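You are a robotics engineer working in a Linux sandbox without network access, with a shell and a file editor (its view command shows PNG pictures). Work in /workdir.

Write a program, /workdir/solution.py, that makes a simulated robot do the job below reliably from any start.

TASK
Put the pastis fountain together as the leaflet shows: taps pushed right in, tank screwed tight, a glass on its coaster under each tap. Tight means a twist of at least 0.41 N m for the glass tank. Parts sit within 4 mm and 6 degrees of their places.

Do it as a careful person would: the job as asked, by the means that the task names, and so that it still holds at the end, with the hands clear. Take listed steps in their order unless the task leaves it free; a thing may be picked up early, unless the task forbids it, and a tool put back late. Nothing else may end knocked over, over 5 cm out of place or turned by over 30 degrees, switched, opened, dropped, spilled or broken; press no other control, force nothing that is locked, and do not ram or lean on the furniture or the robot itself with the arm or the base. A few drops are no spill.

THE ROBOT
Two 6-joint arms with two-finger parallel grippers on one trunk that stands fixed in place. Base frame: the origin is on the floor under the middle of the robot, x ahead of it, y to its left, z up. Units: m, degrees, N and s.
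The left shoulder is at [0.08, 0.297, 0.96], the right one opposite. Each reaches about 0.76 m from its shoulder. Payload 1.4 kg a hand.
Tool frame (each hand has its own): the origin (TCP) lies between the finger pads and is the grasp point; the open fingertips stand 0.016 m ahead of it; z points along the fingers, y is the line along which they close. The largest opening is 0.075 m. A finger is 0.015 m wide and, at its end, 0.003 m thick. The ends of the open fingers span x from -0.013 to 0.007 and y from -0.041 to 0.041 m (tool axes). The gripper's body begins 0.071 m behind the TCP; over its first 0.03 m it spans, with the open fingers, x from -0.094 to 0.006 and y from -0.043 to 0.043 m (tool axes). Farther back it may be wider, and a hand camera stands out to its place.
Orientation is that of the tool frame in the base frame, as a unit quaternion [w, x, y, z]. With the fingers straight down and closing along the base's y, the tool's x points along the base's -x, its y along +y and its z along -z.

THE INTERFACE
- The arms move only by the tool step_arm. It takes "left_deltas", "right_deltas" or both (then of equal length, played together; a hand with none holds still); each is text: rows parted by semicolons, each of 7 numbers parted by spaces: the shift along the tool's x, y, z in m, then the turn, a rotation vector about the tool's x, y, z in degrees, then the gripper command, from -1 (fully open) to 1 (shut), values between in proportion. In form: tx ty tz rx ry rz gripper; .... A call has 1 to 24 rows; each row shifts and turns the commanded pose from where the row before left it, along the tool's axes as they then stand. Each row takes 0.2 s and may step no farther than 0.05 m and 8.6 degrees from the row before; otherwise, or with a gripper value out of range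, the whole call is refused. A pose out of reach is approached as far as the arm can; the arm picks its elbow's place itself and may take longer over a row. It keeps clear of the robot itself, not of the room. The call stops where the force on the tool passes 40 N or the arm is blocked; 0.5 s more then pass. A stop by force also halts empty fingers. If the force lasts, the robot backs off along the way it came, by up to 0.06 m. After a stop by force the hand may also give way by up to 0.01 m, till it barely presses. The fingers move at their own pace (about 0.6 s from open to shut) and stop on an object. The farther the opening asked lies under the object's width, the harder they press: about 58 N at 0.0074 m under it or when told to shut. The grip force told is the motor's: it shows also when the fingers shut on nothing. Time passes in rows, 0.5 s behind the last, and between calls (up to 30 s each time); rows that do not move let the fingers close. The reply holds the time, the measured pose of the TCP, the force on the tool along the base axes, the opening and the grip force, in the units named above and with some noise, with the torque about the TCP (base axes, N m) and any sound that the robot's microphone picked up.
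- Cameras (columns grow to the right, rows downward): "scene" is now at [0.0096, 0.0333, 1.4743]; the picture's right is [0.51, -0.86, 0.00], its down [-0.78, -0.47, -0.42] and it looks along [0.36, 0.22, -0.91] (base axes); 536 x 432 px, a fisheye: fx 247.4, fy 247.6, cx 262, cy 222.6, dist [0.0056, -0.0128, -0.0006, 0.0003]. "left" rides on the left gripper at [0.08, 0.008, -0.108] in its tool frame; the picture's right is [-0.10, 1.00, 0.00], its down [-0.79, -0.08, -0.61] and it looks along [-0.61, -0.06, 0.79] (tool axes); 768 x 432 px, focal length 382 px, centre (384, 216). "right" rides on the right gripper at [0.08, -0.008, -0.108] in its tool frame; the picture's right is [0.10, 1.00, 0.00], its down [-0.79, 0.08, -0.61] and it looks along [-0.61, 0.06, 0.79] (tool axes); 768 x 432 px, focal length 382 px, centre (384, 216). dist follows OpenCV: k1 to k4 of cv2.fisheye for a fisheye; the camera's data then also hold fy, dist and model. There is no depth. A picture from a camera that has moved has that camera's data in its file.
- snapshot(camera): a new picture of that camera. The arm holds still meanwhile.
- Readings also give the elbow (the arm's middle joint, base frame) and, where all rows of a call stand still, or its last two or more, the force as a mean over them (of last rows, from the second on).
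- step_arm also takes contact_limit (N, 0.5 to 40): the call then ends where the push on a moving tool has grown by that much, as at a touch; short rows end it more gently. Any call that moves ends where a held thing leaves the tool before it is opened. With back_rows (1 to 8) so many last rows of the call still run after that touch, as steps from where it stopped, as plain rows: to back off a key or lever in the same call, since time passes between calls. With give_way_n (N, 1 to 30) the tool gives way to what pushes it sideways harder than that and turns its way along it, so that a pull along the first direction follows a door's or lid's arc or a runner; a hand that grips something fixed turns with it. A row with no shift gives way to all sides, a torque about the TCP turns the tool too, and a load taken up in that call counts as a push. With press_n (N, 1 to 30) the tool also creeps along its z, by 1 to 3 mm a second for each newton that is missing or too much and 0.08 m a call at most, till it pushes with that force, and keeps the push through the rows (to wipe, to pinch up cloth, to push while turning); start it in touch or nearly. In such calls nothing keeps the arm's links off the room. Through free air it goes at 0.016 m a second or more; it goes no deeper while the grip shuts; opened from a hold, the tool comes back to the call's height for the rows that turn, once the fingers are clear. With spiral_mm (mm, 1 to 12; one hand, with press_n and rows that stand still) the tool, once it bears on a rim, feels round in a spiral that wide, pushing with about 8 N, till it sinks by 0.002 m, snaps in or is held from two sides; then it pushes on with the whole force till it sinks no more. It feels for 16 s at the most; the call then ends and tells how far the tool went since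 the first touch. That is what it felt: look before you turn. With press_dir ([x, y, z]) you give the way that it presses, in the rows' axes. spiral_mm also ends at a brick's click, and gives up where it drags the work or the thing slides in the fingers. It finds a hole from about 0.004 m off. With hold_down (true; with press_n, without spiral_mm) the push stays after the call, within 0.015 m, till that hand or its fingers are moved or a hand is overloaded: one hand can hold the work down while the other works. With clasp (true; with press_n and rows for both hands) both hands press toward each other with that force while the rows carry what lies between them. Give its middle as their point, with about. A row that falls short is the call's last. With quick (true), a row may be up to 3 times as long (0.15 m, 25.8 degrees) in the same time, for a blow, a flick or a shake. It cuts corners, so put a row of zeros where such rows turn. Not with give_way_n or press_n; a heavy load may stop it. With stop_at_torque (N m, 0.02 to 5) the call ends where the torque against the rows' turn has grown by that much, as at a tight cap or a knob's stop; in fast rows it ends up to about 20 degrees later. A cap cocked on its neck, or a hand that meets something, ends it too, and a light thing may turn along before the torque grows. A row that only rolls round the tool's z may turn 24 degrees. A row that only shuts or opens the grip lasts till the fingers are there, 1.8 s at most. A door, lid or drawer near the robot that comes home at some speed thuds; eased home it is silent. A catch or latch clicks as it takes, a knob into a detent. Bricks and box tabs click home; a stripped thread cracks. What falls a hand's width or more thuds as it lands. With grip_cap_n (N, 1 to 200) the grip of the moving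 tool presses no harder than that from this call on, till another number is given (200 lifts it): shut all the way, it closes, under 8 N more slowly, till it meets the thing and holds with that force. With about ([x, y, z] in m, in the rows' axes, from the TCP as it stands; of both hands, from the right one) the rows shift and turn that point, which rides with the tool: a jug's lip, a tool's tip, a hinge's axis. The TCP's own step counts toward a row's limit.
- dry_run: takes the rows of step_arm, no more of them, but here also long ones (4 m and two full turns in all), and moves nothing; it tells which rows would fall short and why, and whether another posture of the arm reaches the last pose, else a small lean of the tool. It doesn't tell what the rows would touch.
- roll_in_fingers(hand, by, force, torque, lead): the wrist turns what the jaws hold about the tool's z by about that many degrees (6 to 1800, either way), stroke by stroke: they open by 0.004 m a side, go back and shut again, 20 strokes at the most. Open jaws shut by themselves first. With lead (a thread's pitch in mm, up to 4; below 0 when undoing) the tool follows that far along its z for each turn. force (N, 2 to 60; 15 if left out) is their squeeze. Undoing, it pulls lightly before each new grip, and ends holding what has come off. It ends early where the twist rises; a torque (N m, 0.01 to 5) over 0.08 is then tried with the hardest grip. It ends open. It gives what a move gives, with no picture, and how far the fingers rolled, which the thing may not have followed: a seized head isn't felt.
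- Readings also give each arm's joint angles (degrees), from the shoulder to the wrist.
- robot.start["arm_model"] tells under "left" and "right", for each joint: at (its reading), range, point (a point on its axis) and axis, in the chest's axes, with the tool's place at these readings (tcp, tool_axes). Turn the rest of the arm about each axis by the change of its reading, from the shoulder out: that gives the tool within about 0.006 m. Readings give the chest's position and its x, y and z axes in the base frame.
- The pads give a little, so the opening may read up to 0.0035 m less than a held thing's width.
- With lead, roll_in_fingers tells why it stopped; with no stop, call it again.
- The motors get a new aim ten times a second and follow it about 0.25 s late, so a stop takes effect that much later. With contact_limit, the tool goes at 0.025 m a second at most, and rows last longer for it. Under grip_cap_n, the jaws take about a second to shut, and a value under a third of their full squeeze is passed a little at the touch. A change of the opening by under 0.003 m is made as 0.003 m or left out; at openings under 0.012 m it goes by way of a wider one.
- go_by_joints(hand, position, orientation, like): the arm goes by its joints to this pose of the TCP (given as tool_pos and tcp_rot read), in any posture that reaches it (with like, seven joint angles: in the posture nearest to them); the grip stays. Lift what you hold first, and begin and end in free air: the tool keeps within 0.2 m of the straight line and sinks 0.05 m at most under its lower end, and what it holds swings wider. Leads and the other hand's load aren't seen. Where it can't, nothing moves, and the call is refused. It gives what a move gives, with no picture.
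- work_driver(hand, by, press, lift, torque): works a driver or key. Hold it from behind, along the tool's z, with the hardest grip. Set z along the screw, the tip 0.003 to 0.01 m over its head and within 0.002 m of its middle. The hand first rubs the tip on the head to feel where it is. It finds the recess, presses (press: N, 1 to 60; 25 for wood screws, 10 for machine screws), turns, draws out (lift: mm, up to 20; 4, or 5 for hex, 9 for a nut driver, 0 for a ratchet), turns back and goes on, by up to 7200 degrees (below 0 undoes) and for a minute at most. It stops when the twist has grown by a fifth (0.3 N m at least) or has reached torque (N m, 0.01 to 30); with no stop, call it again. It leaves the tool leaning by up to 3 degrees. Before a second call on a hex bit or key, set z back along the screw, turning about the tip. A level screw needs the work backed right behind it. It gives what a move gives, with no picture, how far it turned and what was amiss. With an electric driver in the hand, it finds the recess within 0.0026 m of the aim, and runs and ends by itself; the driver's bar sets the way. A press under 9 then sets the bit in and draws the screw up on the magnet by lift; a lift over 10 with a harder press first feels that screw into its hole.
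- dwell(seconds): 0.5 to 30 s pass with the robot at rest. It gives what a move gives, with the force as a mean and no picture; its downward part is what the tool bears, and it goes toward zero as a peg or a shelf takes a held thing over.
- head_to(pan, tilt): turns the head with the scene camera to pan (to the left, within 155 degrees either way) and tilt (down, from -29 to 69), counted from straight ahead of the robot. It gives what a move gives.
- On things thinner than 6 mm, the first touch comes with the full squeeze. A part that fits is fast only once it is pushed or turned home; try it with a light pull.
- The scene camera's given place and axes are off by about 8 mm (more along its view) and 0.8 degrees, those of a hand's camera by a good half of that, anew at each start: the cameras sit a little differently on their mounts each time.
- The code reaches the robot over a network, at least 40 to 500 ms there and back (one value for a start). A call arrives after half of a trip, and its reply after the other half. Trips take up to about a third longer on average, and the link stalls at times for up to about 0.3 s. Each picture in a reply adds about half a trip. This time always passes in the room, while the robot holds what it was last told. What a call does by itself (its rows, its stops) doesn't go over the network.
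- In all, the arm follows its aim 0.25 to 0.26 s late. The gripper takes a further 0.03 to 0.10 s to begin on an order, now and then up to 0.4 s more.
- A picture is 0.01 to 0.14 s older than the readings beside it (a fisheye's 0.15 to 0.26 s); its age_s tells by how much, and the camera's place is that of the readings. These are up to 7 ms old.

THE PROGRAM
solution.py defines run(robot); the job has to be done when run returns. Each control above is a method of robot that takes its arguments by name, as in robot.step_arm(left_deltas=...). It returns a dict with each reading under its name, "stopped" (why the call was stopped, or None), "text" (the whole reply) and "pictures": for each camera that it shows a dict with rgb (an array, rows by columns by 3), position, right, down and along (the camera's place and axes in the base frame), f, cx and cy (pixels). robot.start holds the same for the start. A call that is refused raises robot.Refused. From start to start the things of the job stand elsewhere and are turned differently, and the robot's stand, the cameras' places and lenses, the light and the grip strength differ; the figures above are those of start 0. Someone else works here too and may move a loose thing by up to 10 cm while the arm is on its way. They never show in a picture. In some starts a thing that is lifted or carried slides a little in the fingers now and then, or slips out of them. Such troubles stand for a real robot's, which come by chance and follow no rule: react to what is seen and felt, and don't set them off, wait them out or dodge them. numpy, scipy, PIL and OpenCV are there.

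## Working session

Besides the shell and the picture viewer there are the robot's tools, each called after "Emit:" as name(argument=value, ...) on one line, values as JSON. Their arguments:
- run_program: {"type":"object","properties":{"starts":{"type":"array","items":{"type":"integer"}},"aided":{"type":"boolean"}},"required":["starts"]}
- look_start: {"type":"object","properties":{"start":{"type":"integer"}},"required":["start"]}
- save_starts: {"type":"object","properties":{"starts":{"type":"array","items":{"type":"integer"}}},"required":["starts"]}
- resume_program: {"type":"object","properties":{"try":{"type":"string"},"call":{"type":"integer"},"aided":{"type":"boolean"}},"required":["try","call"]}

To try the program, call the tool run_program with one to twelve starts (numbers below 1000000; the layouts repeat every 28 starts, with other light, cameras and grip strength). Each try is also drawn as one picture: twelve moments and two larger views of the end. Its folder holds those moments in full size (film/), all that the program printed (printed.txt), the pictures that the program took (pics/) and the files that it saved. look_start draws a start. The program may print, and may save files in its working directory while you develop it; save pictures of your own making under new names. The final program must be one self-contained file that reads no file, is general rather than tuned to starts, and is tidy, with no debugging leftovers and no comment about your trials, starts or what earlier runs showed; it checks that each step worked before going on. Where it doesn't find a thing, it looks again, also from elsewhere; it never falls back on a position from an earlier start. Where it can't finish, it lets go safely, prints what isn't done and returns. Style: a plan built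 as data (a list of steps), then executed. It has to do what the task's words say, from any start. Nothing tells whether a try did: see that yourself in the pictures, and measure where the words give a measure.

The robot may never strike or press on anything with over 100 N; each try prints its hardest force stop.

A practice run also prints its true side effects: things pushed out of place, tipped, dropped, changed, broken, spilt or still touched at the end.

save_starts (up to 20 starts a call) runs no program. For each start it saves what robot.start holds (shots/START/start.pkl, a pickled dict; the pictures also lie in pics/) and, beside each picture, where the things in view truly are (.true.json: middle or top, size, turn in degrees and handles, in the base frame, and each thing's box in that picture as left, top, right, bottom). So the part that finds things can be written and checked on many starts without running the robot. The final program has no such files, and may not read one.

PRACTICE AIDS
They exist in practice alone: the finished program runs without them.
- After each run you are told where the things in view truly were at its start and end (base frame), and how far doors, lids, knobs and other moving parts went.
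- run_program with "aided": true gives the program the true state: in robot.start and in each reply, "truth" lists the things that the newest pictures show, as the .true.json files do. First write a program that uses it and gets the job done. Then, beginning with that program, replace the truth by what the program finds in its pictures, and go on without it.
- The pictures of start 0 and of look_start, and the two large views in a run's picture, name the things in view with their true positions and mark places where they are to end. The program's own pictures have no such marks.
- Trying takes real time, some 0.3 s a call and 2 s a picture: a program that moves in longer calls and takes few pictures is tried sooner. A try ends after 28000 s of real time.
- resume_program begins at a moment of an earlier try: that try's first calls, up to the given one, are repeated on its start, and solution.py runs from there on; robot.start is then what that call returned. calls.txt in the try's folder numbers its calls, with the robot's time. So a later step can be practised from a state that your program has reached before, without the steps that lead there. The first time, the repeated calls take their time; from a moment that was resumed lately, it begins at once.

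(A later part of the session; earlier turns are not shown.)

View /workdir/runs/024_start0/film.png

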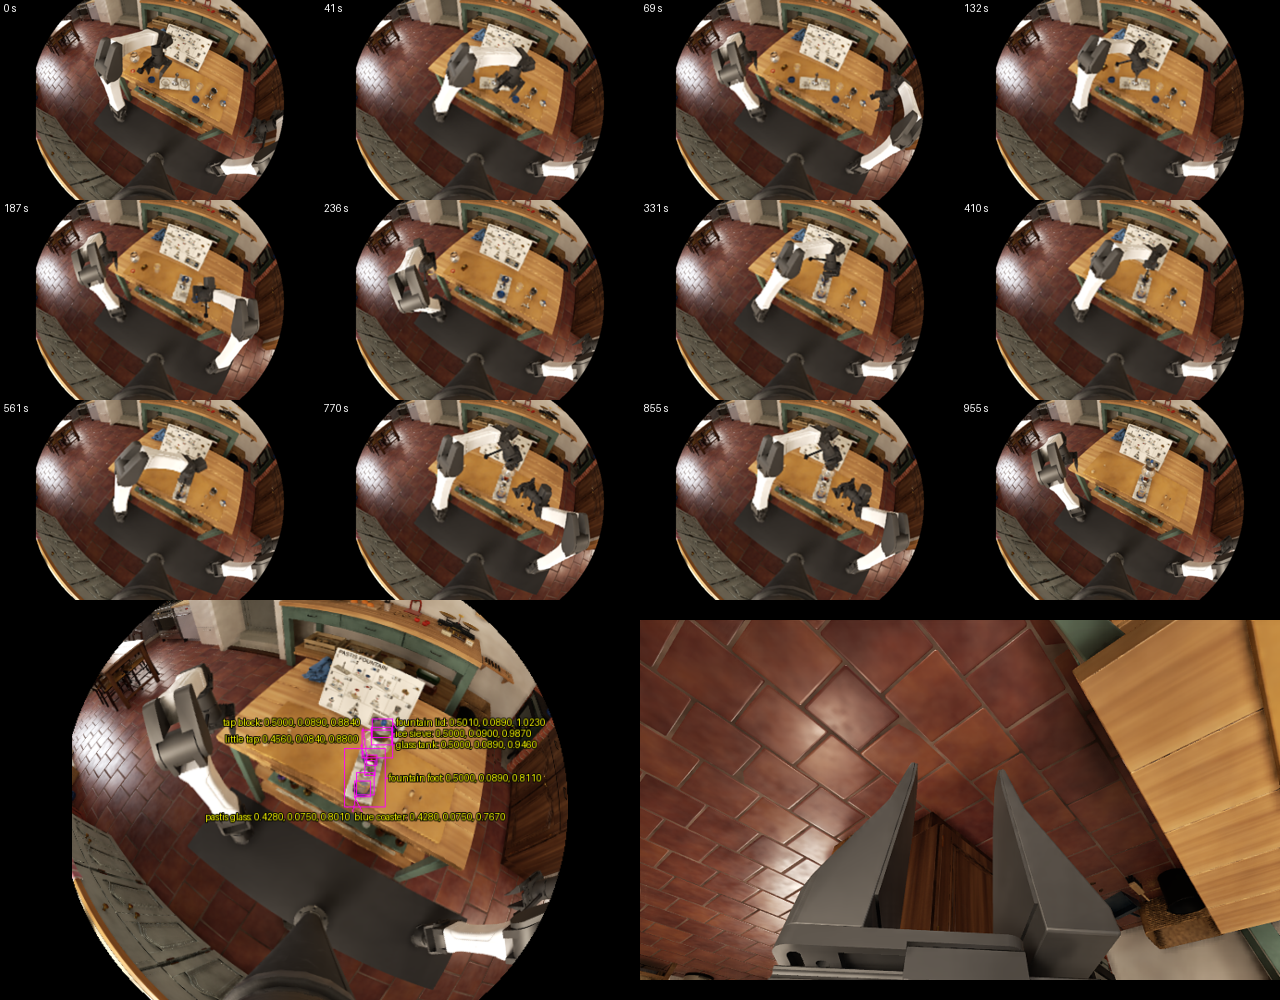

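```bash
cd /workdir; cat runs/024_start0/log.txt | cut -c1-200
```

```text
63 surveyed tap 3 | tap 3 | foot 1 | sieve 3 | glass 3 | seal 2 | lid 3 | block 2 | coaster 3 | coaster 2 | tank 3 | glass 2
CHECKPOINT survey call 63
63 STEP foot clock 94 real 174
63   take foot left grip 0 lean 30 [0.496 0.156 0.811] tilt 1
66    refit foot 0.66 n439 [0.3 -3.3 0.2] [-0.1 -0.1 -0.3] sd [0.2 0.4 0.3 0.1 0.1 0.2]
67    settle 0 [-1.7 -0.2 0.4] [0.0 0.2 0.2]
68    shut w 11.9 58N
70    held foot 0.67 n468 [-0.2 0.4 0.0] [-0.3 -0.2 -0.2] sd [0.2 0.1 0.3 0.1 0.1 0.1]
72    held foot 0.64 n470 [0.3 0.0 -0.2] [0.1 -0.1 0.1] sd [0.2 0.1 0.3 0.1 0.1 0.1]
80    refit foot 0.65 n407 [3.3 0.7 -1.3] [0.0 -0.4 -0.1] sd [0.4 0.1 0.4 0.1 0.1 0.2]
80   foot at [0.500 0.087] 10
CHECKPOINT foot call 81
81 STEP first coaster clock 149 real 268
81    offset out -18.8 aside 269.2 turn 0.5 true [-134.9 230.5 -17.5] tilt 0/0
81    offset out -18.8 aside 269.2 turn 0.5 true [-134.9 230.5 -17.5] tilt 0/0
81   take coaster left grip 0 lean 20 [0.433 0.332 0.749] tilt 1
84    refit coaster 0.75 n317 [1.7 1.0 -0.2] [0.1 -0.3 -0.0] sd [0.3 0.1 0.3 0.3 0.3 2.0]
87    settle 2 [-0.2 -0.8 0.9] [0.1 -0.2 -0.2]
88    shut w 57.2 16N
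90    held coaster 0.65 n301 [0.2 -0.0 -0.6] [0.0 0.1 -0.0] sd [0.2 0.1 0.3 0.7 0.2 1.8]
92    held coaster 0.71 n301 [-0.2 0.1 0.2] [-0.0 0.1 0.0] sd [0.2 0.1 0.3 0.7 0.2 1.8]
92    refit foot 0.56 n522 [-1.5 -0.8 0.4] [0.2 -0.2 -0.1] sd [0.1 0.1 0.1 0.1 0.0 0.1]
94    settle 1 [0.6 0.0 1.4] [-0.2 -0.2 0.1]
95    held coaster 0.71 n301 [-0.4 0.2 0.3] [0.1 0.2 -0.0] sd [0.2 0.1 0.3 0.7 0.2 1.8]
95    refit foot 0.59 n479 [-0.1 0.1 -0.2] [0.2 -0.1 0.1] sd [0.1 0.1 0.1 0.1 0.1 0.1]
95    offset out 8.0 aside 0.3 turn 0.1 true [0.1 1.5 8.5] tilt 0/0
99    held coaster 0.72 n301 [-0.1 0.0 0.0] [0.0 0.0 -0.0] sd [0.2 0.1 0.3 0.7 0.2 1.8]
99    refit foot 0.62 n491 [0.2 0.0 0.8] [0.1 -0.1 -0.1] sd [0.1 0.1 0.1 0.1 0.1 0.1]
99    offset out 0.2 aside 0.9 turn 0.0 true [-1.9 1.5 1.5] tilt 0/0
102    refit foot 0.65 n648 [-0.2 0.4 0.3] [0.1 -0.2 -0.1] sd [0.1 0.1 0.0 0.1 0.0 0.1]
102    refit coaster 0.74 n314 [0.2 0.1 -0.2] [0.1 0.1 -0.0] sd [0.3 0.1 0.3 0.3 0.3 2.0]
102    offset out -0.3 aside 0.6 turn 0.3 true [-0.9 1.5 0.5] tilt 0/0
CHECKPOINT first coaster call 103
103 STEP second coaster clock 176 real 311
103    offset out -20.3 aside 117.5 turn 0.2 true [29.9 -115.5 -17.5] tilt 0/0
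103    offset out -20.3 aside 117.5 turn 0.2 true [29.9 -115.5 -17.5] tilt 0/0
103   take coaster right grip 0 lean 30 [0.457 -0.040 0.749] tilt 1
107    refit coaster 0.75 n291 [2.6 3.1 -0.8] [0.1 -0.3 -0.0] sd [0.3 0.2 0.3 0.2 0.2 2.0]
110    settle 2 [0.1 -0.2 0.7] [0.2 0.1 -0.1]
111    shut w 56.9 16N
113    held coaster 0.73 n277 [0.5 0.1 -0.1] [-0.0 -0.2 0.0] sd [0.2 0.1 0.3 0.9 0.2 1.6]
115    held coaster 0.66 n278 [-0.1 -0.1 0.1] [-0.0 0.0 -0.0] sd [0.2 0.1 0.3 0.9 0.2 1.6]
115    refit foot 0.70 n509 [-0.3 4.9 -1.2] [-0.0 -0.5 0.1] sd [0.1 0.1 0.1 0.1 0.1 0.1]
118    settle 2 [0.6 -0.1 0.9] [0.0 0.1 0.0]
119    held coaster 0.71 n278 [-0.3 -0.2 0.1] [-0.0 0.0 -0.0] sd [0.2 0.1 0.3 0.9 0.2 1.6]
119    refit foot 0.67 n530 [0.1 0.2 0.7] [0.1 -0.6 0.0] sd [0.1 0.1 0.1 0.1 0.1 0.1]
119    offset out 6.5 aside 0.7 turn 0.2 true [-0.1 -1.5 7.5] tilt 0/0
124    held coaster 0.63 n278 [-0.5 -0.3 0.3] [-0.0 0.1 -0.0] sd [0.2 0.1 0.3 0.9 0.2 1.6]
124    refit foot 0.68 n529 [0.5 -0.4 0.1] [0.2 -0.6 -0.1] sd [0.1 0.1 0.1 0.1 0.1 0.1]
124    offset out 0.1 aside 1.3 turn 0.3 true [-0.1 -1.5 0.5] tilt 0/0
127    refit foot 0.69 n603 [-0.7 0.1 0.1] [0.1 -0.6 0.0] sd [0.1 0.1 0.1 0.1 0.1 0.1]
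127    refit coaster 0.68 n298 [-0.4 0.3 -0.2] [0.2 -0.4 -0.0] sd [0.3 0.2 0.3 0.2 0.2 2.0]
127    offset out -0.2 aside 0.9 turn 0.2 true [-0.1 -1.5 0.5] tilt 0/0
CHECKPOINT second coaster call 128
128 STEP first glass clock 209 real 364
128    offset out -24.4 aside 243.7 turn 0.4 true [-35.0 238.0 -22.0] tilt 0/0
128    offset out -24.4 aside 243.7 turn 0.4 true [-35.0 238.0 -22.0] tilt 0/0
128   take glass left grip 0 lean 30 [0.533 0.341 0.778] tilt 1
132    refit glass 0.43 n616 [1.5 -1.7 0.5] [0.1 -0.3 -0.0] sd [0.2 0.1 0.1 0.1 0.1 2.0]
135    settle 2 [0.2 1.1 0.7] [0.2 -0.2 -0.1]
136    shut w 55.1 18N
138    held glass 0.47 n589 [-0.1 -0.0 0.1] [-0.3 0.0 0.1] sd [0.1 0.1 0.2 0.9 0.1 1.6]
140    held glass 0.50 n526 [-0.1 0.1 0.0] [0.2 0.1 -0.1] sd [0.1 0.1 0.2 0.9 0.1 1.6]
140    refit coaster 0.37 n148 [0.3 0.2 -0.6] [0.1 -0.1 -0.0] sd [0.5 0.1 0.6 0.5 0.6 2.0]
140 TROUBLE Missing('the coaster is not where it was') ['perform', 'fit', 'insert', 'look', 'refit']
142   find coaster [0.569 0.100 0.768]
148    find coaster 0.61 n264 [0.6 2.9 -1.1] [0.4 -0.7 -0.0] sd [1.2 0.8 1.1 0.6 0.6 2.0]
148   found [0.570 0.103 0.767] tilt 1 {'name': 'blue coaster', 'centre': [0.57, 0.103, 0.767], 'size': [0.058, 0.058, 0.014], 'yaw': -109.0, 'tilt': 0, 'foot_top_z': [0.76, 0.774]}
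148 STEP first glass clock 0 real 422
151    held glass 0.48 n555 [-0.0 0.0 0.0] [-0.1 0.0 0.0] sd [0.1 0.1 0.2 0.9 0.1 1.6]
151    refit coaster 0.38 n155 [-0.2 -2.7 -0.0] [0.2 -0.2 -0.0] sd [0.5 0.1 0.5 0.5 0.6 2.0]
155    settle 3 [-0.8 0.6 -0.8] [-0.0 0.1 0.1]
156    held glass 0.52 n521 [0.0 0.1 0.0] [-0.2 0.0 0.0] sd [0.1 0.1 0.2 0.9 0.1 1.6]
156    refit coaster 0.45 n251 [-0.3 -0.3 0.8] [0.2 -0.1 -0.0] sd [0.4 0.1 0.4 0.3 0.3 2.0]
156    offset out 13.4 aside 1.0 turn 0.1 true [0.0 0.0 13.0] tilt 0/0
161    held glass 0.54 n501 [0.0 0.0 0.0] [0.0 0.1 -0.0] sd [0.1 0.1 0.2 0.9 0.1 1.6]
161    refit coaster 0.47 n283 [0.7 1.5 -0.3] [0.0 -0.6 0.0] sd [0.3 0.1 0.3 0.3 0.3 2.0]
161    offset out 0.6 aside 1.0 turn 0.3 true [2.0 0.0 0.0] tilt 0/0
164    refit coaster 0.39 n222 [-0.7 -1.4 0.1] [0.0 -0.5 0.0] sd [0.8 0.1 0.8 0.4 0.4 2.0]
164    refit glass 0.52 n482 [-0.8 -1.2 0.2] [0.0 -0.4 0.0] sd [0.3 0.1 0.2 0.1 0.1 2.0]
164    offset out 0.7 aside 1.0 turn 0.1 true [2.0 0.0 0.0] tilt 0/0
CHECKPOINT first glass call 165
165 STEP second glass clock 271 real 459
165    offset out -23.3 aside 151.6 turn 0.4 true [114.0 -98.0 -22.0] tilt 0/0
165    offset out -23.3 aside 151.6 turn 0.4 true [114.0 -98.0 -22.0] tilt 0/0
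165   take glass right grip 0 lean 30 [0.540 -0.023 0.778] tilt 1
169    refit glass 0.50 n617 [1.5 2.7 0.7] [0.2 -0.3 -0.0] sd [0.2 0.1 0.1 0.1 0.1 2.0]
173    settle 3 [0.4 -1.2 -0.8] [0.1 0.0 -0.1]
174    shut w 55.1 15N
176    held glass 0.54 n595 [0.3 0.1 1.1] [-0.2 0.0 0.1] sd [0.1 0.1 0.1 0.9 0.1 1.6]
178    held glass 0.56 n598 [-0.2 -0.2 0.1] [-0.2 -0.0 0.1] sd [0.1 0.1 0.1 0.9 0.1 1.6]
178    refit coaster 0.46 n190 [-0.4 -0.1 0.1] [0.1 -0.1 -0.0] sd [0.4 0.2 0.4 0.5 0.6 2.0]
179    settle 0 [0.7 0.1 1.0] [0.1 -0.0 0.2]
180    held glass 0.59 n598 [-0.0 0.0 -0.0] [0.1 0.1 -0.0] sd [0.1 0.1 0.1 0.9 0.1 1.6]
180    refit coaster 0.54 n244 [-0.4 -0.5 -0.6] [0.2 -0.1 -0.0] sd [0.3 0.2 0.3 0.4 0.4 2.0]
180    offset out 16.6 aside 1.2 turn 0.1 true [1.0 1.0 16.0] tilt 0/0
185    held glass 0.61 n573 [-0.1 -0.0 0.1] [0.0 0.0 -0.0] sd [0.1 0.1 0.1 0.9 0.1 1.6]
185    refit coaster 0.54 n301 [1.6 -0.9 -0.0] [0.2 -0.3 -0.0] sd [0.2 0.2 0.3 0.3 0.3 2.0]
185    offset out 0.5 aside 0.9 turn 0.5 true [0.0 0.0 0.0] tilt 0/0
188    refit coaster 0.54 n279 [-1.2 1.0 0.7] [0.4 -0.3 -0.0] sd [0.3 0.2 0.4 0.3 0.3 2.0]
188    refit glass 0.58 n601 [-1.5 0.8 0.8] [0.2 -0.3 -0.0] sd [0.2 0.1 0.1 0.1 0.1 2.0]
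188    offset out 0.6 aside 1.0 turn 0.1 true [-1.0 0.0 0.0] tilt 0/0
CHECKPOINT second glass call 189
189 STEP tap block clock 304 real 504
189    offset out -124.6 aside 358.7 turn 21.9 true [11.0 362.0 -121.5] tilt 0/0
189    offset out -124.6 aside 358.7 turn 21.9 true [11.0 362.0 -121.5] tilt 0/0
189   take block left grip 0 lean 20 [0.509 0.451 0.761] tilt 2
193    refit block 0.58 n274 [0.8 0.4 0.9] [-0.2 -0.0 0.0] sd [0.1 0.3 0.3 0.3 0.4 0.5]
194    settle 0 [-0.9 0.3 0.7] [0.1 0.3 0.3]
195    shut w 56.0 35N
197    held block 0.60 n246 [0.3 1.9 0.6] [0.6 -0.3 -0.0] sd [0.2 0.1 0.3 0.5 0.3 0.5]
200    held block 0.59 n249 [-0.0 0.1 0.2] [-0.5 -0.0 0.2] sd [0.2 0.1 0.3 0.5 0.3 0.5]
200    refit foot 0.67 n444 [-0.5 -5.3 0.4] [-0.1 -0.1 -0.2] sd [0.1 0.3 0.3 0.1 0.1 0.1]
203    settle 2 [-0.3 0.9 0.8] [-0.1 0.0 0.1]
204    held block 0.60 n248 [0.0 0.1 0.1] [-0.2 -0.2 0.1] sd [0.2 0.1 0.3 0.5 0.3 0.5]
204    refit foot 0.65 n438 [0.0 0.1 -0.8] [0.0 0.0 0.1] sd [0.1 0.2 0.3 0.1 0.1 0.1]
204    offset out 23.8 aside 1.0 turn 0.4 true [-0.0 1.0 24.5] tilt 0/0
209    held block 0.59 n247 [-0.0 -0.0 -0.0] [0.1 0.0 -0.1] sd [0.2 0.1 0.3 0.5 0.3 0.5]
209    refit foot 0.60 n445 [0.8 0.5 0.1] [1.1 0.2 0.3] sd [0.1 0.2 0.2 0.1 0.1 0.1]
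209    offset out -0.5 aside 1.9 turn 1.2 true [-0.0 0.0 0.5] tilt 0/0
213    settle 3 [0.7 0.4 -0.0] [-0.1 -0.2 0.1]
214    held block 0.62 n249 [0.0 -0.0 0.0] [-0.0 0.1 0.0] sd [0.2 0.1 0.3 0.5 0.3 0.5]
214    refit foot 0.64 n441 [-0.2 -0.1 1.0] [-0.0 -0.1 -0.3] sd [0.1 0.2 0.3 0.1 0.1 0.1]
214    offset out 21.0 aside 1.7 turn 1.1 true [1.0 -1.0 21.5] tilt 2/0
215    settle 1 [-0.3 -0.4 -1.3] [0.4 0.6 -0.3]
216    held block 0.63 n248 [0.0 0.0 0.0] [-0.0 -0.0 0.1] sd [0.2 0.1 0.3 0.5 0.3 0.4]
216    refit foot 0.65 n429 [0.7 1.8 -0.2] [-0.1 -0.0 0.2] sd [0.1 0.2 0.3 0.1 0.1 0.1]
216    offset out 20.9 aside 2.6 turn 0.8 true [-1.0 -2.0 21.5] tilt 1/0
218    settle 2 [0.4 -0.7 0.9] [0.1 0.4 -0.1]
219    held block 0.60 n248 [-0.0 0.0 0.0] [0.0 0.0 -0.0] sd [0.2 0.1 0.3 0.5 0.3 0.5]
219    refit foot 0.65 n428 [0.3 -0.0 -0.3] [-0.1 -0.1 0.1] sd [0.1 0.2 0.3 0.1 0.1 0.1]
219    offset out 23.3 aside 0.6 turn 0.5 true [-0.0 0.0 23.5] tilt 1/0
224    held block 0.58 n249 [-0.0 -0.0 -0.1] [0.0 -0.1 0.0] sd [0.2 0.1 0.3 0.5 0.3 0.5]
224    refit foot 0.61 n446 [-0.6 -0.8 -0.6] [0.2 0.1 -0.0] sd [0.1 0.2 0.2 0.1 0.1 0.1]
224    offset out -0.0 aside 0.3 turn 0.3 true [-0.0 0.0 0.5] tilt 0/0
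227    refit foot 0.65 n361 [0.4 0.2 1.0] [0.9 0.0 0.0] sd [0.1 0.3 0.3 0.1 0.1 0.1]
227    refit block 0.64 n274 [0.4 0.8 0.3] [-0.3 -0.2 -0.0] sd [0.1 0.3 0.3 0.3 0.4 0.5]
227    offset out -0.8 aside 1.4 turn 1.2 true [-0.0 0.0 0.5] tilt 0/0
CHECKPOINT tap block call 228
228 STEP first tap clock 354 real 600
228    offset out -120.2 aside 219.0 turn 98.8 true [-97.6 -224.5 -110.3] tilt 0/0
228    offset out -120.2 aside 219.0 turn 98.8 true [-97.6 -224.5 -110.3] tilt 0/0
228   take tap left grip 2 lean 36 [0.443 -0.128 0.772] tilt 1
231    refit tap 0.45 n420 [-0.2 -2.6 2.8] [-0.1 0.0 -0.2] sd [0.1 0.6 0.3 0.4 0.3 0.2]
235    settle 3 [1.4 0.5 -0.5] [0.0 0.1 -0.0]
236    shut w 25.0 58N
238    held tap 0.46 n243 [-0.1 -2.0 -0.2] [-1.3 0.1 0.2] sd [0.3 0.2 0.5 0.5 0.6 0.3]
240    held tap 0.50 n217 [-0.3 -0.1 0.3] [0.0 -0.4 -0.3] sd [0.4 0.2 0.6 0.5 0.6 0.4]
240    refit block 0.64 n118 [0.3 0.5 1.0] [-0.1 -0.2 -0.0] sd [0.2 0.1 0.2 0.2 0.2 0.3]
244    settle 3 [0.3 0.0 -0.8] [-0.1 0.2 -0.0]
245    held tap 0.54 n168 [-0.3 -0.0 0.1] [-0.2 1.1 0.1] sd [0.5 0.2 0.7 0.6 0.9 0.4]
245    refit block 0.57 n154 [-0.9 -2.4 -0.4] [-0.1 -0.5 -0.2] sd [0.2 0.1 0.2 0.3 0.3 0.3]
245    offset out 22.8 aside 2.4 turn 1.7 true [20.4 6.5 -0.4] tilt 2/0
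251    settle 6 [0.5 -0.2 -0.7] [0.3 0.9 0.2]
252    held tap 0.53 n164 [0.2 -0.0 -0.1] [0.3 -0.7 -0.1] sd [0.5 0.2 0.7 0.7 0.8 0.5]
252    refit block 0.57 n166 [0.5 0.6 0.1] [-0.0 -0.6 0.1] sd [0.2 0.1 0.1 0.2 0.3 0.3]
252    offset out 22.3 aside 1.5 turn 0.6 true [20.4 3.5 -0.4] tilt 1/0
254    settle 2 [0.2 -0.2 -0.8] [0.3 0.5 0.1]
255    held tap 0.53 n165 [-0.5 -0.1 0.2] [-0.3 0.9 -0.3] sd [0.5 0.2 0.7 0.7 0.8 0.4]
255    refit block 0.56 n167 [0.6 1.2 -0.2] [-0.1 -0.4 0.2] sd [0.2 0.1 0.2 0.2 0.3 0.3]
255    offset out 20.6 aside 1.4 turn 1.3 true [19.4 2.5 -0.4] tilt 1/0
260    held tap 0.46 n82 [1.5 0.3 -0.4] [0.7 -2.5 0.0] sd [0.9 0.4 1.2 1.3 1.6 1.1]
260    refit block 0.59 n209 [-1.3 -1.5 -0.8] [0.2 -0.5 0.2] sd [0.2 0.1 0.1 0.3 0.3 0.2]
260    offset out 3.5 aside 1.8 turn 2.8 true [-0.5 0.7 -0.4] tilt 1/0
270    settle 9 [0.7 0.3 0.6] [0.2 0.2 -0.0]
271    held tap 0.50 n179 [-1.1 -0.2 0.4] [-0.7 2.4 -0.0] sd [0.5 0.2 0.7 0.7 0.8 0.4]
271    refit block 0.55 n165 [1.5 2.0 0.8] [0.1 -0.7 -0.8] sd [0.2 0.1 0.2 0.3 0.3 0.3]
271    offset out 18.9 aside 1.2 turn 2.9 true [17.4 2.5 0.6] tilt 3/0
276    held tap 0.52 n148 [-1.0 -0.0 0.4] [-0.0 1.1 0.3] sd [0.5 0.2 0.7 0.7 0.8 0.5]
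276    refit block 0.59 n166 [-1.4 -2.1 -0.7] [0.0 -0.3 0.5] sd [0.2 0.1 0.1 0.2 0.3 0.3]
276    offset out 17.7 aside 4.7 turn 2.1 true [16.4 6.5 4.6] tilt 3/0
279    settle 2 [0.2 -0.0 0.9] [-0.0 -0.4 -0.0]
280    held tap 0.49 n159 [-0.4 -0.1 0.2] [-0.1 -0.3 -0.3] sd [0.5 0.2 0.7 0.7 0.7 0.5]
280    refit block 0.59 n166 [0.9 2.1 -0.2] [-0.0 -0.4 0.2] sd [0.2 0.1 0.1 0.2 0.3 0.3]
280    offset out 20.7 aside 2.4 turn 0.9 true [20.4 1.5 1.6] tilt 1/0
281    settle 1 [-0.4 -0.2 0.2] [-0.1 -0.5 -0.1]
282    held tap 0.53 n154 [0.5 0.1 -0.2] [-0.1 -0.3 0.1] sd [0.5 0.2 0.7 0.7 0.7 0.5]
282    refit block 0.59 n164 [0.0 -0.0 -0.1] [0.0 -0.4 0.1] sd [0.2 0.1 0.1 0.2 0.3 0.3]
282    offset out 22.2 aside 0.2 turn 0.9 true [20.4 4.5 0.6] tilt 1/0
287    held tap 0.57 n143 [-0.3 -0.0 0.1] [0.4 0.4 0.6] sd [0.5 0.2 0.7 0.7 0.8 0.6]
287    refit block 0.55 n171 [-1.3 -2.4 0.8] [0.1 -0.4 -0.4] sd [0.2 0.1 0.1 0.3 0.3 0.3]
287    offset out 17.6 aside 4.3 turn 2.8 true [15.4 8.5 1.6] tilt 3/0
291    settle 3 [0.1 -0.4 0.5] [0.1 0.0 -0.1]
292    held tap 0.51 n160 [0.1 0.0 -0.0] [-1.0 -0.5 -0.7] sd [0.5 0.2 0.7 0.7 0.8 0.5]
292    refit block 0.60 n169 [1.1 1.7 0.0] [0.1 -0.8 0.1] sd [0.2 0.1 0.1 0.2 0.3 0.3]
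292    offset out 20.8 aside 2.1 turn 1.3 true [20.4 1.5 0.6] tilt 1/0
294    settle 2 [-0.2 -0.8 -0.1] [-0.4 -0.5 -0.3]
295    held tap 0.54 n154 [0.2 0.1 -0.1] [0.4 0.1 0.2] sd [0.5 0.2 0.7 0.7 0.7 0.5]
295    refit block 0.61 n160 [-0.6 -0.9 -0.5] [0.1 -0.9 -0.0] sd [0.2 0.1 0.1 0.2 0.3 0.3]
295    offset out 22.6 aside 0.3 turn 0.3 true [21.4 4.5 0.6] tilt 1/0
301    held tap 0.45 n96 [1.3 0.2 -0.3] [0.4 -2.2 -0.3] sd [0.8 0.2 1.2 1.3 1.3 1.1]
301    refit block 0.57 n210 [-0.1 -0.5 0.1] [0.1 -0.6 0.2] sd [0.2 0.1 0.1 0.3 0.3 0.2]
301    offset out 2.4 aside 1.2 turn 2.5 true [-0.5 -0.3 -0.4] tilt 1/0
302    settle 0 [0.5 -0.4 -0.2] [-0.1 -0.1 0.0]
303    held tap 0.54 n168 [-0.6 -0.3 0.1] [-0.1 1.5 0.1] sd [0.5 0.2 0.7 0.7 0.9 0.4]
303    refit block 0.55 n167 [1.2 1.8 -0.3] [0.0 -0.2 -0.8] sd [0.2 0.1 0.2 0.2 0.3 0.3]
303    offset out 19.8 aside 1.9 turn 1.4 true [18.4 1.5 0.6] tilt 1/0
308    settle 5 [-0.3 0.3 -1.1] [0.3 0.8 0.3]
309    held tap 0.53 n161 [-0.1 -0.0 0.0] [-0.0 0.2 0.0] sd [0.5 0.2 0.7 0.7 0.9 0.5]
309    refit block 0.57 n175 [0.3 -0.1 0.7] [-0.1 -0.5 0.0] sd [0.2 0.1 0.1 0.2 0.3 0.3]
309    offset out 21.3 aside 2.0 turn 1.4 true [19.4 3.5 -2.4] tilt 2/0
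315    settle 6 [0.3 -0.2 -0.2] [0.3 0.9 0.2]
316    held tap 0.54 n165 [0.2 -0.1 -0.1] [0.4 -0.7 0.1] sd [0.5 0.2 0.7 0.7 0.8 0.4]
316    refit block 0.55 n161 [-0.2 -0.3 0.3] [-0.1 -0.4 0.0] sd [0.2 0.1 0.2 0.2 0.3 0.3]
316    offset out 23.0 aside 0.7 turn 0.8 true [21.4 3.5 -0.4] tilt 1/0
322    held tap 0.55 n153 [-0.6 0.1 0.2] [-0.4 1.0 0.1] sd [0.5 0.2 0.7 0.7 0.7 0.5]
< truncated lines 208-219 >
... -0.6 0.1] sd [0.2 0.1 0.1 0.3 0.3 0.2]
337    offset out 1.0 aside 0.2 turn 1.6 true [-0.5 -0.3 -0.4] tilt 0/0
340    refit block 0.59 n190 [0.1 -0.4 -0.3] [-0.0 -0.1 0.1] sd [0.4 0.1 0.3 0.4 0.4 0.3]
340    refit tap 0.42 n154 [-0.6 -0.4 -0.6] [-0.9 1.9 0.3] sd [1.0 0.2 0.5 0.8 1.3 1.5]
340    offset out 0.3 aside 0.2 turn 2.3 true [-0.5 -0.3 -1.4] tilt 2/0
CHECKPOINT first tap call 341
341 STEP second tap clock 466 real 821
341    offset out -15.0 aside 228.4 turn 80.7 true [67.5 -206.7 -110.3] tilt 0/0
341    offset out -15.0 aside 228.4 turn 80.7 true [67.5 -206.7 -110.3] tilt 0/0
341   take tap right grip 3 lean 36 [0.523 -0.126 0.771] tilt 1
345    refit tap 0.55 n307 [1.6 0.6 1.4] [-0.7 -0.4 0.1] sd [0.1 0.6 0.4 0.5 0.3 0.3]
347    settle 1 [-0.5 0.3 -0.0] [0.2 0.1 0.1]
348    shut w 25.0 58N
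350    held tap 0.52 n221 [0.4 0.1 -0.0] [-0.3 -0.9 -1.5] sd [0.3 0.2 0.5 0.5 0.7 0.3]
352    held tap 0.59 n221 [0.6 0.2 -0.3] [-0.3 0.5 -0.4] sd [0.3 0.2 0.5 0.5 0.7 0.3]
352    refit block 0.66 n138 [-0.7 4.3 0.1] [-0.0 -0.4 0.3] sd [1.4 0.4 0.4 0.5 0.4 0.6]
353    settle 0 [0.3 -0.2 0.4] [-0.2 0.1 -0.1]
354    held tap 0.54 n220 [-0.0 -0.0 0.0] [0.1 -0.5 -0.0] sd [0.3 0.2 0.5 0.5 0.7 0.3]
354    refit block 0.64 n95 [1.4 -2.2 0.2] [0.0 -0.1 -0.4] sd [1.3 0.4 0.4 0.6 0.6 0.9]
354    offset out 22.5 aside 1.9 turn 0.8 true [-21.5 -1.7 -0.4] tilt 2/0
355    settle 1 [-0.2 -0.6 -0.7] [0.1 -0.2 0.0]
356    held tap 0.55 n221 [-0.1 -0.1 0.1] [-0.1 0.0 -0.3] sd [0.3 0.2 0.5 0.5 0.7 0.3]
356    refit block 0.68 n100 [0.7 0.1 0.2] [0.0 -0.1 -0.3] sd [1.4 0.4 0.4 0.5 0.5 0.8]
356    offset out 23.1 aside 1.4 turn 0.2 true [-21.5 -4.7 -1.4] tilt 1/0
361    settle 5 [0.5 0.5 1.1] [0.3 -0.2 -0.0]
362    held tap 0.56 n222 [-0.0 0.0 0.0] [0.1 0.0 0.2] sd [0.3 0.2 0.5 0.5 0.7 0.3]
362    refit block 0.71 n101 [-0.6 0.9 0.3] [-0.0 -0.3 -0.0] sd [1.3 0.4 0.4 0.5 0.5 0.8]
362    offset out 21.0 aside 1.1 turn 0.5 true [-19.5 -3.7 0.6] tilt 1/0
368    held tap 0.54 n219 [-0.2 0.0 0.0] [-0.4 1.6 0.3] sd [0.3 0.2 0.5 0.5 0.7 0.3]
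368    refit block 0.64 n104 [0.4 -1.4 -0.5] [0.0 -0.0 -0.1] sd [0.9 0.3 0.3 0.5 0.5 0.6]
368    offset out 1.9 aside 0.8 turn 2.0 true [0.6 -0.5 -0.4] tilt 1/0
371    refit block 0.65 n143 [-1.3 2.0 0.0] [0.1 -0.1 -0.1] sd [1.0 0.3 0.4 0.4 0.5 0.4]
371    refit tap 0.47 n251 [-2.0 1.6 -0.4] [0.9 0.5 0.2] sd [0.6 0.2 0.4 0.5 1.0 0.4]
371    offset out 2.5 aside 0.9 turn 1.1 true [-0.4 -0.5 -1.4] tilt 2/0
371 TROUBLE Trouble('the tap is not in its seat') ['perform', 'fit', 'check']
374 STEP second tap clock 513 real 929
374    offset out 2.5 aside 0.9 turn 1.1 true [-0.4 -0.5 -1.4] tilt 2/0
374    offset out 2.5 aside 0.9 turn 1.1 true [-0.4 -0.5 -1.4] tilt 2/0
374   take tap left grip 3 lean 28 [0.455 0.083 0.883] tilt 2
377    refit tap 0.44 n240 [2.4 -2.9 -2.0] [0.2 -0.4 -0.3] sd [0.7 0.2 0.6 0.5 0.6 0.6]
378    settle 0 [0.2 0.5 1.0] [0.2 0.2 -0.1]
379    shut w 24.8 58N
381    held tap 0.49 n220 [1.0 0.3 0.3] [-0.3 2.8 0.7] sd [0.4 0.2 0.6 0.5 1.0 0.3]
383    held tap 0.51 n219 [0.2 0.1 -0.1] [-0.2 0.1 -0.5] sd [0.4 0.2 0.6 0.5 0.9 0.3]
383    refit block 0.52 n114 [0.1 -2.7 -0.3] [0.1 -0.0 -0.2] sd [1.9 0.3 0.6 0.6 0.5 0.9]
388    settle 4 [-2.3 -0.7 0.6] [-0.1 0.3 -0.1]
389    held tap 0.46 n219 [-0.5 -0.1 0.3] [0.2 -0.2 0.1] sd [0.4 0.2 0.6 0.5 1.0 0.3]
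389    refit block 0.56 n116 [1.2 1.4 -0.5] [0.0 -0.0 -0.0] sd [1.4 0.3 0.5 0.6 0.5 0.9]
389    offset out 26.2 aside 2.0 turn 0.2 true [-24.4 -4.5 1.6] tilt 1/0
396    settle 7 [-1.9 -1.4 0.4] [-0.1 0.2 -0.2]
397    held tap 0.45 n217 [-0.1 0.0 0.1] [0.2 0.6 0.4] sd [0.4 0.2 0.6 0.5 1.0 0.3]
397    refit block 0.56 n119 [-0.4 -1.2 -0.0] [0.0 -0.1 -0.2] sd [1.4 0.3 0.5 0.5 0.5 0.9]
397    offset out 23.9 aside 0.4 turn 0.9 true [-21.4 -3.5 -0.4] tilt 1/0
404    held tap 0.48 n221 [0.5 -0.1 -0.4] [0.1 -0.0 -0.1] sd [0.4 0.2 0.6 0.5 0.9 0.3]
404    refit block 0.60 n130 [0.0 0.5 -0.1] [0.0 -0.2 0.4] sd [0.9 0.2 0.4 0.5 0.5 0.6]
404    offset out 2.3 aside 1.0 turn 1.0 true [-1.4 0.5 -1.4] tilt 1/0
413    settle 8 [-1.7 1.1 -0.1] [0.2 0.3 0.1]
414    held tap 0.50 n221 [-0.2 0.0 0.1] [-0.1 -0.4 -0.1] sd [0.4 0.2 0.6 0.5 0.9 0.3]
414    refit block 0.57 n119 [1.1 0.7 -0.1] [0.0 -0.1 0.2] sd [1.4 0.3 0.5 0.5 0.5 0.9]
414    offset out 24.7 aside 1.1 turn 0.3 true [-23.4 -2.5 -0.4] tilt 1/0
421    held tap 0.48 n220 [0.2 -0.0 -0.2] [-0.1 0.5 0.0] sd [0.4 0.2 0.6 0.5 1.0 0.3]
421    refit block 0.62 n122 [-0.3 -0.3 0.2] [0.0 -0.1 -0.2] sd [1.0 0.2 0.4 0.5 0.5 0.7]
421    offset out 2.1 aside 0.9 turn 1.0 true [-0.4 0.5 -0.4] tilt 1/0
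427    settle 5 [-2.3 0.1 -0.4] [0.0 0.3 -0.1]
428    held tap 0.49 n222 [-0.7 -0.1 0.6] [0.1 -0.3 -0.1] sd [0.4 0.2 0.6 0.5 0.9 0.3]
428    refit block 0.57 n120 [-0.5 -1.0 -0.7] [0.1 -0.1 -0.5] sd [1.4 0.3 0.5 0.5 0.5 0.8]
428    offset out 24.3 aside 1.4 turn 0.3 true [-22.4 -3.5 -0.4] tilt 1/0
434    settle 6 [-1.3 -0.3 -0.6] [-0.1 0.1 -0.1]
435    held tap 0.48 n223 [0.4 0.1 -0.4] [-0.2 -0.5 -0.0] sd [0.4 0.2 0.6 0.5 0.9 0.3]
435    refit block 0.62 n117 [0.7 1.1 0.7] [-0.0 -0.1 0.3] sd [1.4 0.2 0.5 0.6 0.5 0.8]
435    offset out 23.5 aside 1.8 turn 0.7 true [-21.4 -4.5 -2.4] tilt 1/0
439    settle 4 [-2.0 -0.0 -0.4] [-0.1 -0.1 -0.2]
440    held tap 0.46 n217 [-0.2 0.0 0.2] [-0.1 0.8 -0.0] sd [0.4 0.2 0.6 0.5 1.0 0.3]
440    refit block 0.61 n118 [-0.2 0.9 -0.8] [0.0 -0.1 0.1] sd [1.4 0.2 0.5 0.6 0.5 0.8]
440    offset out 24.5 aside 0.6 turn 0.9 true [-22.4 -4.5 -0.4] tilt 1/0
445    held tap 0.47 n222 [0.3 0.1 -0.4] [0.1 0.2 0.4] sd [0.4 0.2 0.6 0.6 1.0 0.3]
445    refit block 0.58 n125 [-0.0 -1.4 0.3] [0.0 -0.1 0.5] sd [1.2 0.2 0.5 0.5 0.5 0.8]
445    offset out 21.2 aside 2.7 turn 3.2 true [-18.4 -3.5 -2.4] tilt 1/0
452    settle 6 [-2.1 -0.1 -0.2] [0.1 0.4 -0.1]
453    held tap 0.49 n222 [-0.8 -0.2 0.6] [0.0 -0.6 -0.3] sd [0.4 0.2 0.6 0.5 0.9 0.3]
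453    refit block 0.61 n119 [-0.7 -0.7 0.1] [0.0 -0.0 0.1] sd [1.4 0.3 0.5 0.5 0.4 0.8]
453    offset out 23.9 aside 0.9 turn 0.5 true [-21.4 -4.5 -0.4] tilt 1/0
458    held tap 0.48 n221 [0.6 0.1 -0.6] [0.2 0.1 0.3] sd [0.4 0.2 0.6 0.6 1.0 0.3]
458    refit block 0.61 n121 [1.1 1.9 0.1] [0.1 -0.0 0.1] sd [1.2 0.2 0.5 0.6 0.5 0.9]
458    offset out 21.2 aside 2.2 turn 3.3 true [-19.4 -3.5 -2.4] tilt 2/0
464    settle 5 [-1.7 0.6 -0.5] [0.1 0.5 0.0]
465    held tap 0.51 n220 [-0.4 -0.2 0.4] [-0.1 -0.1 -0.5] sd [0.4 0.2 0.6 0.5 0.9 0.3]
465    refit block 0.61 n127 [-0.5 -2.0 -0.2] [-0.1 -0.0 -0.0] sd [1.3 0.2 0.5 0.5 0.4 0.8]
465    offset out 23.1 aside 2.5 turn 0.6 true [-20.4 -2.5 -0.4] tilt 1/0
470    settle 5 [-0.1 0.9 0.3] [0.0 0.1 -0.1]
471    held tap 0.51 n220 [-0.2 0.1 0.1] [-0.2 0.1 0.1] sd [0.4 0.2 0.6 0.5 0.9 0.3]
471    refit block 0.59 n122 [-0.3 0.5 0.1] [0.1 -0.1 -0.0] sd [1.3 0.2 0.5 0.5 0.5 0.8]
471    offset out 22.0 aside 0.5 turn 0.4 true [-19.4 -4.5 -0.4] tilt 1/0
477    held tap 0.51 n220 [0.7 -0.1 -0.6] [0.2 0.0 0.1] sd [0.4 0.2 0.6 0.5 0.9 0.3]
477    refit block 0.60 n126 [0.7 1.8 0.3] [-0.0 0.0 -0.2] sd [0.9 0.2 0.4 0.5 0.5 0.6]
477    offset out 1.5 aside 0.8 turn 0.7 true [-0.4 0.5 -1.4] tilt 1/0
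480    refit block 0.58 n150 [-0.9 -2.5 -0.0] [0.3 -0.2 0.1] sd [1.0 0.2 0.5 0.4 0.6 0.4]
480    refit tap 0.47 n250 [-0.8 -2.3 -0.5] [0.3 -1.1 -0.1] sd [0.6 0.2 0.6 0.5 1.2 0.6]
480    offset out 1.3 aside 0.8 turn 1.0 true [-0.4 0.5 -1.4] tilt 2/0
CHECKPOINT second tap call 481
481 STEP seal clock 610 real 1106
481    offset out -142.2 aside 434.9 turn 1.2 true [-68.0 428.0 -139.5] tilt 0/0
481    offset out -142.2 aside 434.9 turn 1.2 true [-68.0 428.0 -139.5] tilt 0/0
481   take seal left grip 0 lean 20 [0.430 0.518 0.754] tilt 1
484    refit seal 0.69 n201 [0.5 1.2 0.4] [0.2 0.0 -0.0] sd [0.5 0.3 0.6 0.5 0.5 2.0]
486    settle 1 [0.6 -1.1 1.1] [-0.1 -0.1 -0.3]
487    shut w 36.5 7N
489    held seal 0.70 n136 [0.2 0.0 1.2] [0.3 1.3 -0.2] sd [0.6 0.1 0.9 0.8 0.5 1.8]
491    held seal 0.70 n138 [-0.0 0.1 0.1] [0.3 -0.0 -0.0] sd [0.6 0.1 0.9 0.8 0.5 1.8]
491    refit block 0.60 n292 [-1.3 -0.4 -0.5] [0.2 0.1 -0.4] sd [0.3 0.1 0.4 0.3 0.3 0.2]
495    settle 3 [-0.8 0.2 0.1] [0.1 0.1 -0.1]
496    held seal 0.72 n138 [-0.1 0.1 0.1] [0.1 0.1 -0.0] sd [0.6 0.1 0.9 0.8 0.5 1.8]
496    refit block 0.57 n227 [1.1 1.7 0.4] [0.2 0.2 0.2] sd [0.3 0.2 0.4 0.3 0.4 0.2]
496    offset out 17.8 aside 2.5 turn 0.2 true [-2.0 -1.0 17.5] tilt 1/0
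500    settle 4 [-0.9 -0.1 0.4] [-0.2 0.1 0.0]
501    held seal 0.72 n138 [-0.0 0.0 0.0] [-0.0 0.0 0.0] sd [0.6 0.1 0.9 0.8 0.5 1.8]
501    refit block 0.57 n229 [0.3 0.2 0.1] [0.3 0.2 0.0] sd [0.3 0.2 0.4 0.3 0.4 0.2]
501    offset out 18.2 aside 1.2 turn 0.4 true [-1.0 -0.0 17.5] tilt 1/0
503    settle 2 [-0.7 0.4 0.4] [-0.1 0.0 0.1]
504    held seal 0.71 n138 [-0.0 0.0 0.0] [0.0 -0.0 -0.0] sd [0.6 0.1 0.9 0.8 0.5 1.8]
504    refit block 0.58 n229 [-0.2 -0.1 0.2] [0.2 0.2 0.0] sd [0.3 0.2 0.4 0.3 0.4 0.2]
504    offset out 18.3 aside 0.7 turn 0.1 true [-1.0 1.0 18.5] tilt 1/0
509    held seal 0.76 n98 [-0.3 -0.0 0.1] [-0.1 0.1 -0.0] sd [0.6 0.2 0.9 0.8 0.7 1.8]
509    refit block 0.71 n182 [-0.5 -1.2 -0.1] [0.0 0.1 -0.1] sd [0.3 0.2 0.3 0.3 0.3 0.3]
509    offset out 0.2 aside 1.1 turn 0.4 true [-1.0 1.0 0.5] tilt 0/0
512    refit block 0.66 n198 [-0.3 -0.6 0.4] [0.0 -0.0 -0.1] sd [0.4 0.2 0.4 0.3 0.3 0.3]
512    refit seal 0.74 n132 [-0.0 -0.6 0.2] [0.2 -0.1 -0.0] sd [0.6 0.3 0.6 0.7 0.7 2.0]
512    offset out 0.1 aside 0.8 turn 0.2 true [-1.0 1.0 -0.5] tilt 0/0
CHECKPOINT seal call 513
513 STEP tank clock 646 real 1173
513    offset out -154.7 aside 484.3 turn 0.4 true [36.2 481.3 -153.4] tilt 0/0
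513    offset out -154.7 aside 484.3 turn 0.4 true [36.2 481.3 -153.4] tilt 0/0
513   take tank left grip 0 lean 38 [0.534 0.570 0.790] tilt 1
516    refit tank 0.56 n460 [0.5 2.2 2.7] [0.3 -0.6 -0.0] sd [0.2 0.1 0.1 0.1 0.1 2.0]
519    settle 2 [0.1 -0.3 0.6] [-0.1 -0.1 0.0]
520    shut w 56.9 29N
522    held tank 0.49 n457 [-0.6 -0.3 -0.6] [0.3 0.3 -0.1] sd [0.1 0.1 0.2 1.1 0.1 1.4]
526    held tank 0.47 n453 [-1.5 3.2 -2.1] [0.4 0.1 -0.0] sd [0.3 0.3 0.1 1.2 0.2 1.6]
526    refit block 0.72 n138 [-1.3 4.3 -1.7] [0.2 -0.1 -0.1] sd [0.6 1.0 0.2 0.5 0.3 0.6]
530    settle 3 [-0.0 -0.5 -0.2] [0.0 -0.2 -0.2]
531    held tank 0.46 n449 [-0.1 -0.2 -0.2] [0.2 -0.2 0.0] sd [0.3 0.3 0.1 1.2 0.2 1.6]
531    refit block 0.69 n136 [0.1 0.3 0.0] [0.1 -0.1 -0.3] sd [0.6 1.0 0.2 0.5 0.3 0.6]
531    offset out 15.1 aside 0.6 turn 0.5 true [0.2 0.3 14.6] tilt 0/0
536    held tank 0.45 n448 [-0.1 -1.0 0.7] [-0.2 0.1 0.0] sd [0.3 0.3 0.1 1.2 0.2 1.6]
536    refit block 0.71 n131 [0.3 0.5 -0.0] [0.0 -0.3 0.1] sd [0.6 1.0 0.2 0.5 0.3 0.6]
536    offset out 8.5 aside 4.7 turn 0.5 true [0.2 -2.7 8.6] tilt 1/0
539    settle 2 [0.4 -0.5 1.6] [-0.2 -0.1 -0.0]
540    held tank 0.46 n452 [-0.7 -0.6 0.1] [0.2 -0.1 0.0] sd [0.3 0.3 0.1 1.2 0.2 1.6]
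540    refit block 0.68 n141 [0.4 0.1 -0.0] [-0.1 -0.2 -0.2] sd [0.6 1.0 0.2 0.5 0.3 0.5]
540    offset out 17.2 aside 1.1 turn 0.3 true [-0.8 0.3 16.6] tilt 1/0
545    held tank 0.44 n440 [0.7 0.3 0.1] [-0.0 -0.0 -0.0] sd [0.3 0.3 0.1 1.2 0.2 1.6]
545    refit block 0.63 n133 [-0.2 -0.2 0.3] [-0.3 -0.2 0.0] sd [0.6 1.0 0.2 0.6 0.3 0.6]
545    offset out 7.6 aside 0.7 turn 0.4 true [0.2 1.3 8.6] tilt 1/1
680    twist 80 -0 -4 8 4 11 6 5 12 -1 8 9 7 10 10 9 10 10 6 9 9 9 3 11 9 14 8 14 5 21 13 12 8 9 4 3 8 8 22 4 7 9 7 8 6 6 1 15 5 5 14 15 17 11 17 17 8 12 12 13 16 6 12 4 10 15 4 1 14 7 -0 8 12 9 11 4 
683    refit block 0.67 n118 [0.1 -1.3 0.1] [0.1 -0.4 -2.1] sd [0.6 1.0 0.2 0.6 0.3 0.6]
683    refit tank 0.45 n408 [-0.1 -2.2 0.3] [0.5 -0.3 -0.0] sd [0.2 0.3 0.2 0.2 0.2 2.0]
683    offset out 0.2 aside 0.2 turn 0.4 true [0.2 0.2 0.6] tilt 0/0
CHECKPOINT tank call 684
684 STEP sieve clock 883 real 1729
684    offset out -223.2 aside 250.2 turn 0.3 true [93.2 -230.2 -225.5] tilt 0/0
684    offset out -223.2 aside 250.2 turn 0.3 true [93.2 -230.2 -225.5] tilt 0/0
684   take sieve right grip 0 lean 52 [0.590 -0.141 0.762] tilt 1
688    refit sieve 0.59 n287 [6.1 0.4 -0.5] [0.3 -0.4 -0.0] sd [0.3 0.2 0.1 0.2 0.2 2.0]
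690    refit sieve 0.60 n290 [-0.1 1.1 0.2] [0.5 -0.5 -0.1] sd [0.3 0.2 0.1 0.2 0.1 2.0]
692    settle 1 [-0.4 -0.5 0.8] [0.0 -0.1 -0.1]
693    shut w 56.2 16N
695    held sieve 0.64 n278 [-1.4 -1.2 0.4] [-0.3 0.2 -0.0] sd [0.1 0.1 0.2 1.3 0.1 1.0]
697    held sieve 0.63 n279 [-0.1 -0.0 0.0] [0.0 -0.1 -0.0] sd [0.1 0.1 0.2 1.3 0.1 1.0]
697    refit tank 0.70 n182 [-3.0 -0.8 2.3] [-0.1 -0.1 0.0] sd [0.3 0.3 0.2 0.2 0.2 2.0]
699    settle 1 [0.7 -0.4 -0.0] [-0.1 0.3 -0.2]
700    held sieve 0.67 n279 [-0.0 -0.1 0.0] [-0.0 -0.0 0.0] sd [0.1 0.1 0.2 1.3 0.1 1.0]
700    refit tank 0.72 n224 [0.5 -0.5 0.5] [0.0 -0.0 -0.0] sd [0.3 0.2 0.1 0.1 0.2 2.0]
700    offset out 33.4 aside 0.3 turn 0.4 true [-1.8 -1.2 33.5] tilt 1/0
706    held sieve 0.59 n140 [1.7 1.7 -1.3] [-2.1 2.1 0.1] sd [0.2 0.2 0.3 1.3 0.2 0.9]
706    refit tank 0.67 n211 [1.9 -1.1 -0.7] [0.1 -0.2 -0.0] sd [0.2 0.2 0.1 0.2 0.2 2.0]
706    offset out -1.6 aside 0.7 turn 3.1 true [-0.8 -1.2 -0.5] tilt 0/0
709    refit tank 0.55 n195 [-0.5 1.3 0.5] [-0.0 -0.1 0.0] sd [0.4 0.4 0.2 0.3 0.3 2.0]
709    refit sieve 0.61 n247 [-0.6 1.0 1.1] [0.2 -0.6 -0.0] sd [0.3 0.3 0.1 0.2 0.2 2.0]
709    offset out -1.0 aside 1.6 turn 0.6 true [-0.8 -0.2 -1.5] tilt 0/0
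CHECKPOINT sieve call 710
710 STEP lid clock 917 real 1810
710    offset out -263.7 aside 350.3 turn 0.2 true [55.0 -345.0 -260.0] tilt 0/0
710    offset out -263.7 aside 350.3 turn 0.2 true [55.0 -345.0 -260.0] tilt 0/0
710   take lid right grip 0 lean 52 [0.552 -0.256 0.761] tilt 1
713    refit lid 0.62 n229 [3.0 -0.9 -0.2] [0.1 -0.2 -0.0] sd [0.5 0.1 0.2 0.3 0.3 2.0]
718    settle 4 [-0.7 0.1 -0.6] [-0.0 0.2 -0.0]
719    shut w 16.0 21N
721    held lid 0.55 n213 [-0.1 -0.2 1.1] [0.0 -0.7 -0.0] sd [0.2 0.1 0.3 1.3 0.3 1.0]
723    held lid 0.55 n214 [0.1 0.1 0.0] [0.2 -0.2 -0.0] sd [0.2 0.1 0.3 1.3 0.3 1.1]
723    refit sieve 0.56 n314 [-1.6 0.3 -1.2] [1.0 -0.9 -0.1] sd [0.3 0.3 0.2 0.1 0.2 2.0]
727    settle 3 [0.3 -0.6 1.9] [-0.4 0.3 -0.0]
728    held lid 0.51 n215 [-0.0 0.0 -0.0] [-0.1 0.0 0.0] sd [0.2 0.1 0.3 1.3 0.3 1.1]
728    held lid 0.50 n215 [-0.1 -0.0 0.0] [-0.1 -0.0 0.0] sd [0.2 0.1 0.3 3.8 0.3 3.1]
728    refit sieve 0.62 n205 [0.2 0.2 1.1] [1.2 -1.1 -0.1] sd [0.3 0.3 0.2 0.2 0.2 2.0]
728    offset out 12.3 aside 0.7 turn 0.8 true [0.0 -1.0 12.0] tilt 0/0
733    held lid 0.48 n167 [0.3 0.2 0.1] [0.5 -0.5 -0.0] sd [0.2 0.1 0.4 1.3 0.3 1.1]
733    held lid 0.48 n168 [0.4 0.3 0.0] [0.5 -0.4 -0.0] sd [0.2 0.2 0.4 3.8 0.3 3.2]
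733    refit sieve 0.54 n35 [2.5 -1.3 0.3] [0.1 -0.2 -0.0] sd [0.5 0.4 0.6 0.5 0.6 2.0]
733    offset out 0.1 aside 0.7 turn 2.1 true [0.0 -1.0 -0.0] tilt 1/0
736    refit sieve 0.42 n78 [-1.9 1.8 0.6] [0.0 -0.1 0.0] sd [0.7 0.7 0.5 0.5 0.6 2.0]
736    refit lid 0.52 n196 [-1.6 1.8 -0.2] [1.1 -1.1 -0.0] sd [0.4 0.4 0.2 0.3 0.3 2.0]
736    offset out -0.7 aside 0.6 turn 1.6 true [1.0 -1.0 -0.0] tilt 0/0
CHECKPOINT lid call 737
```

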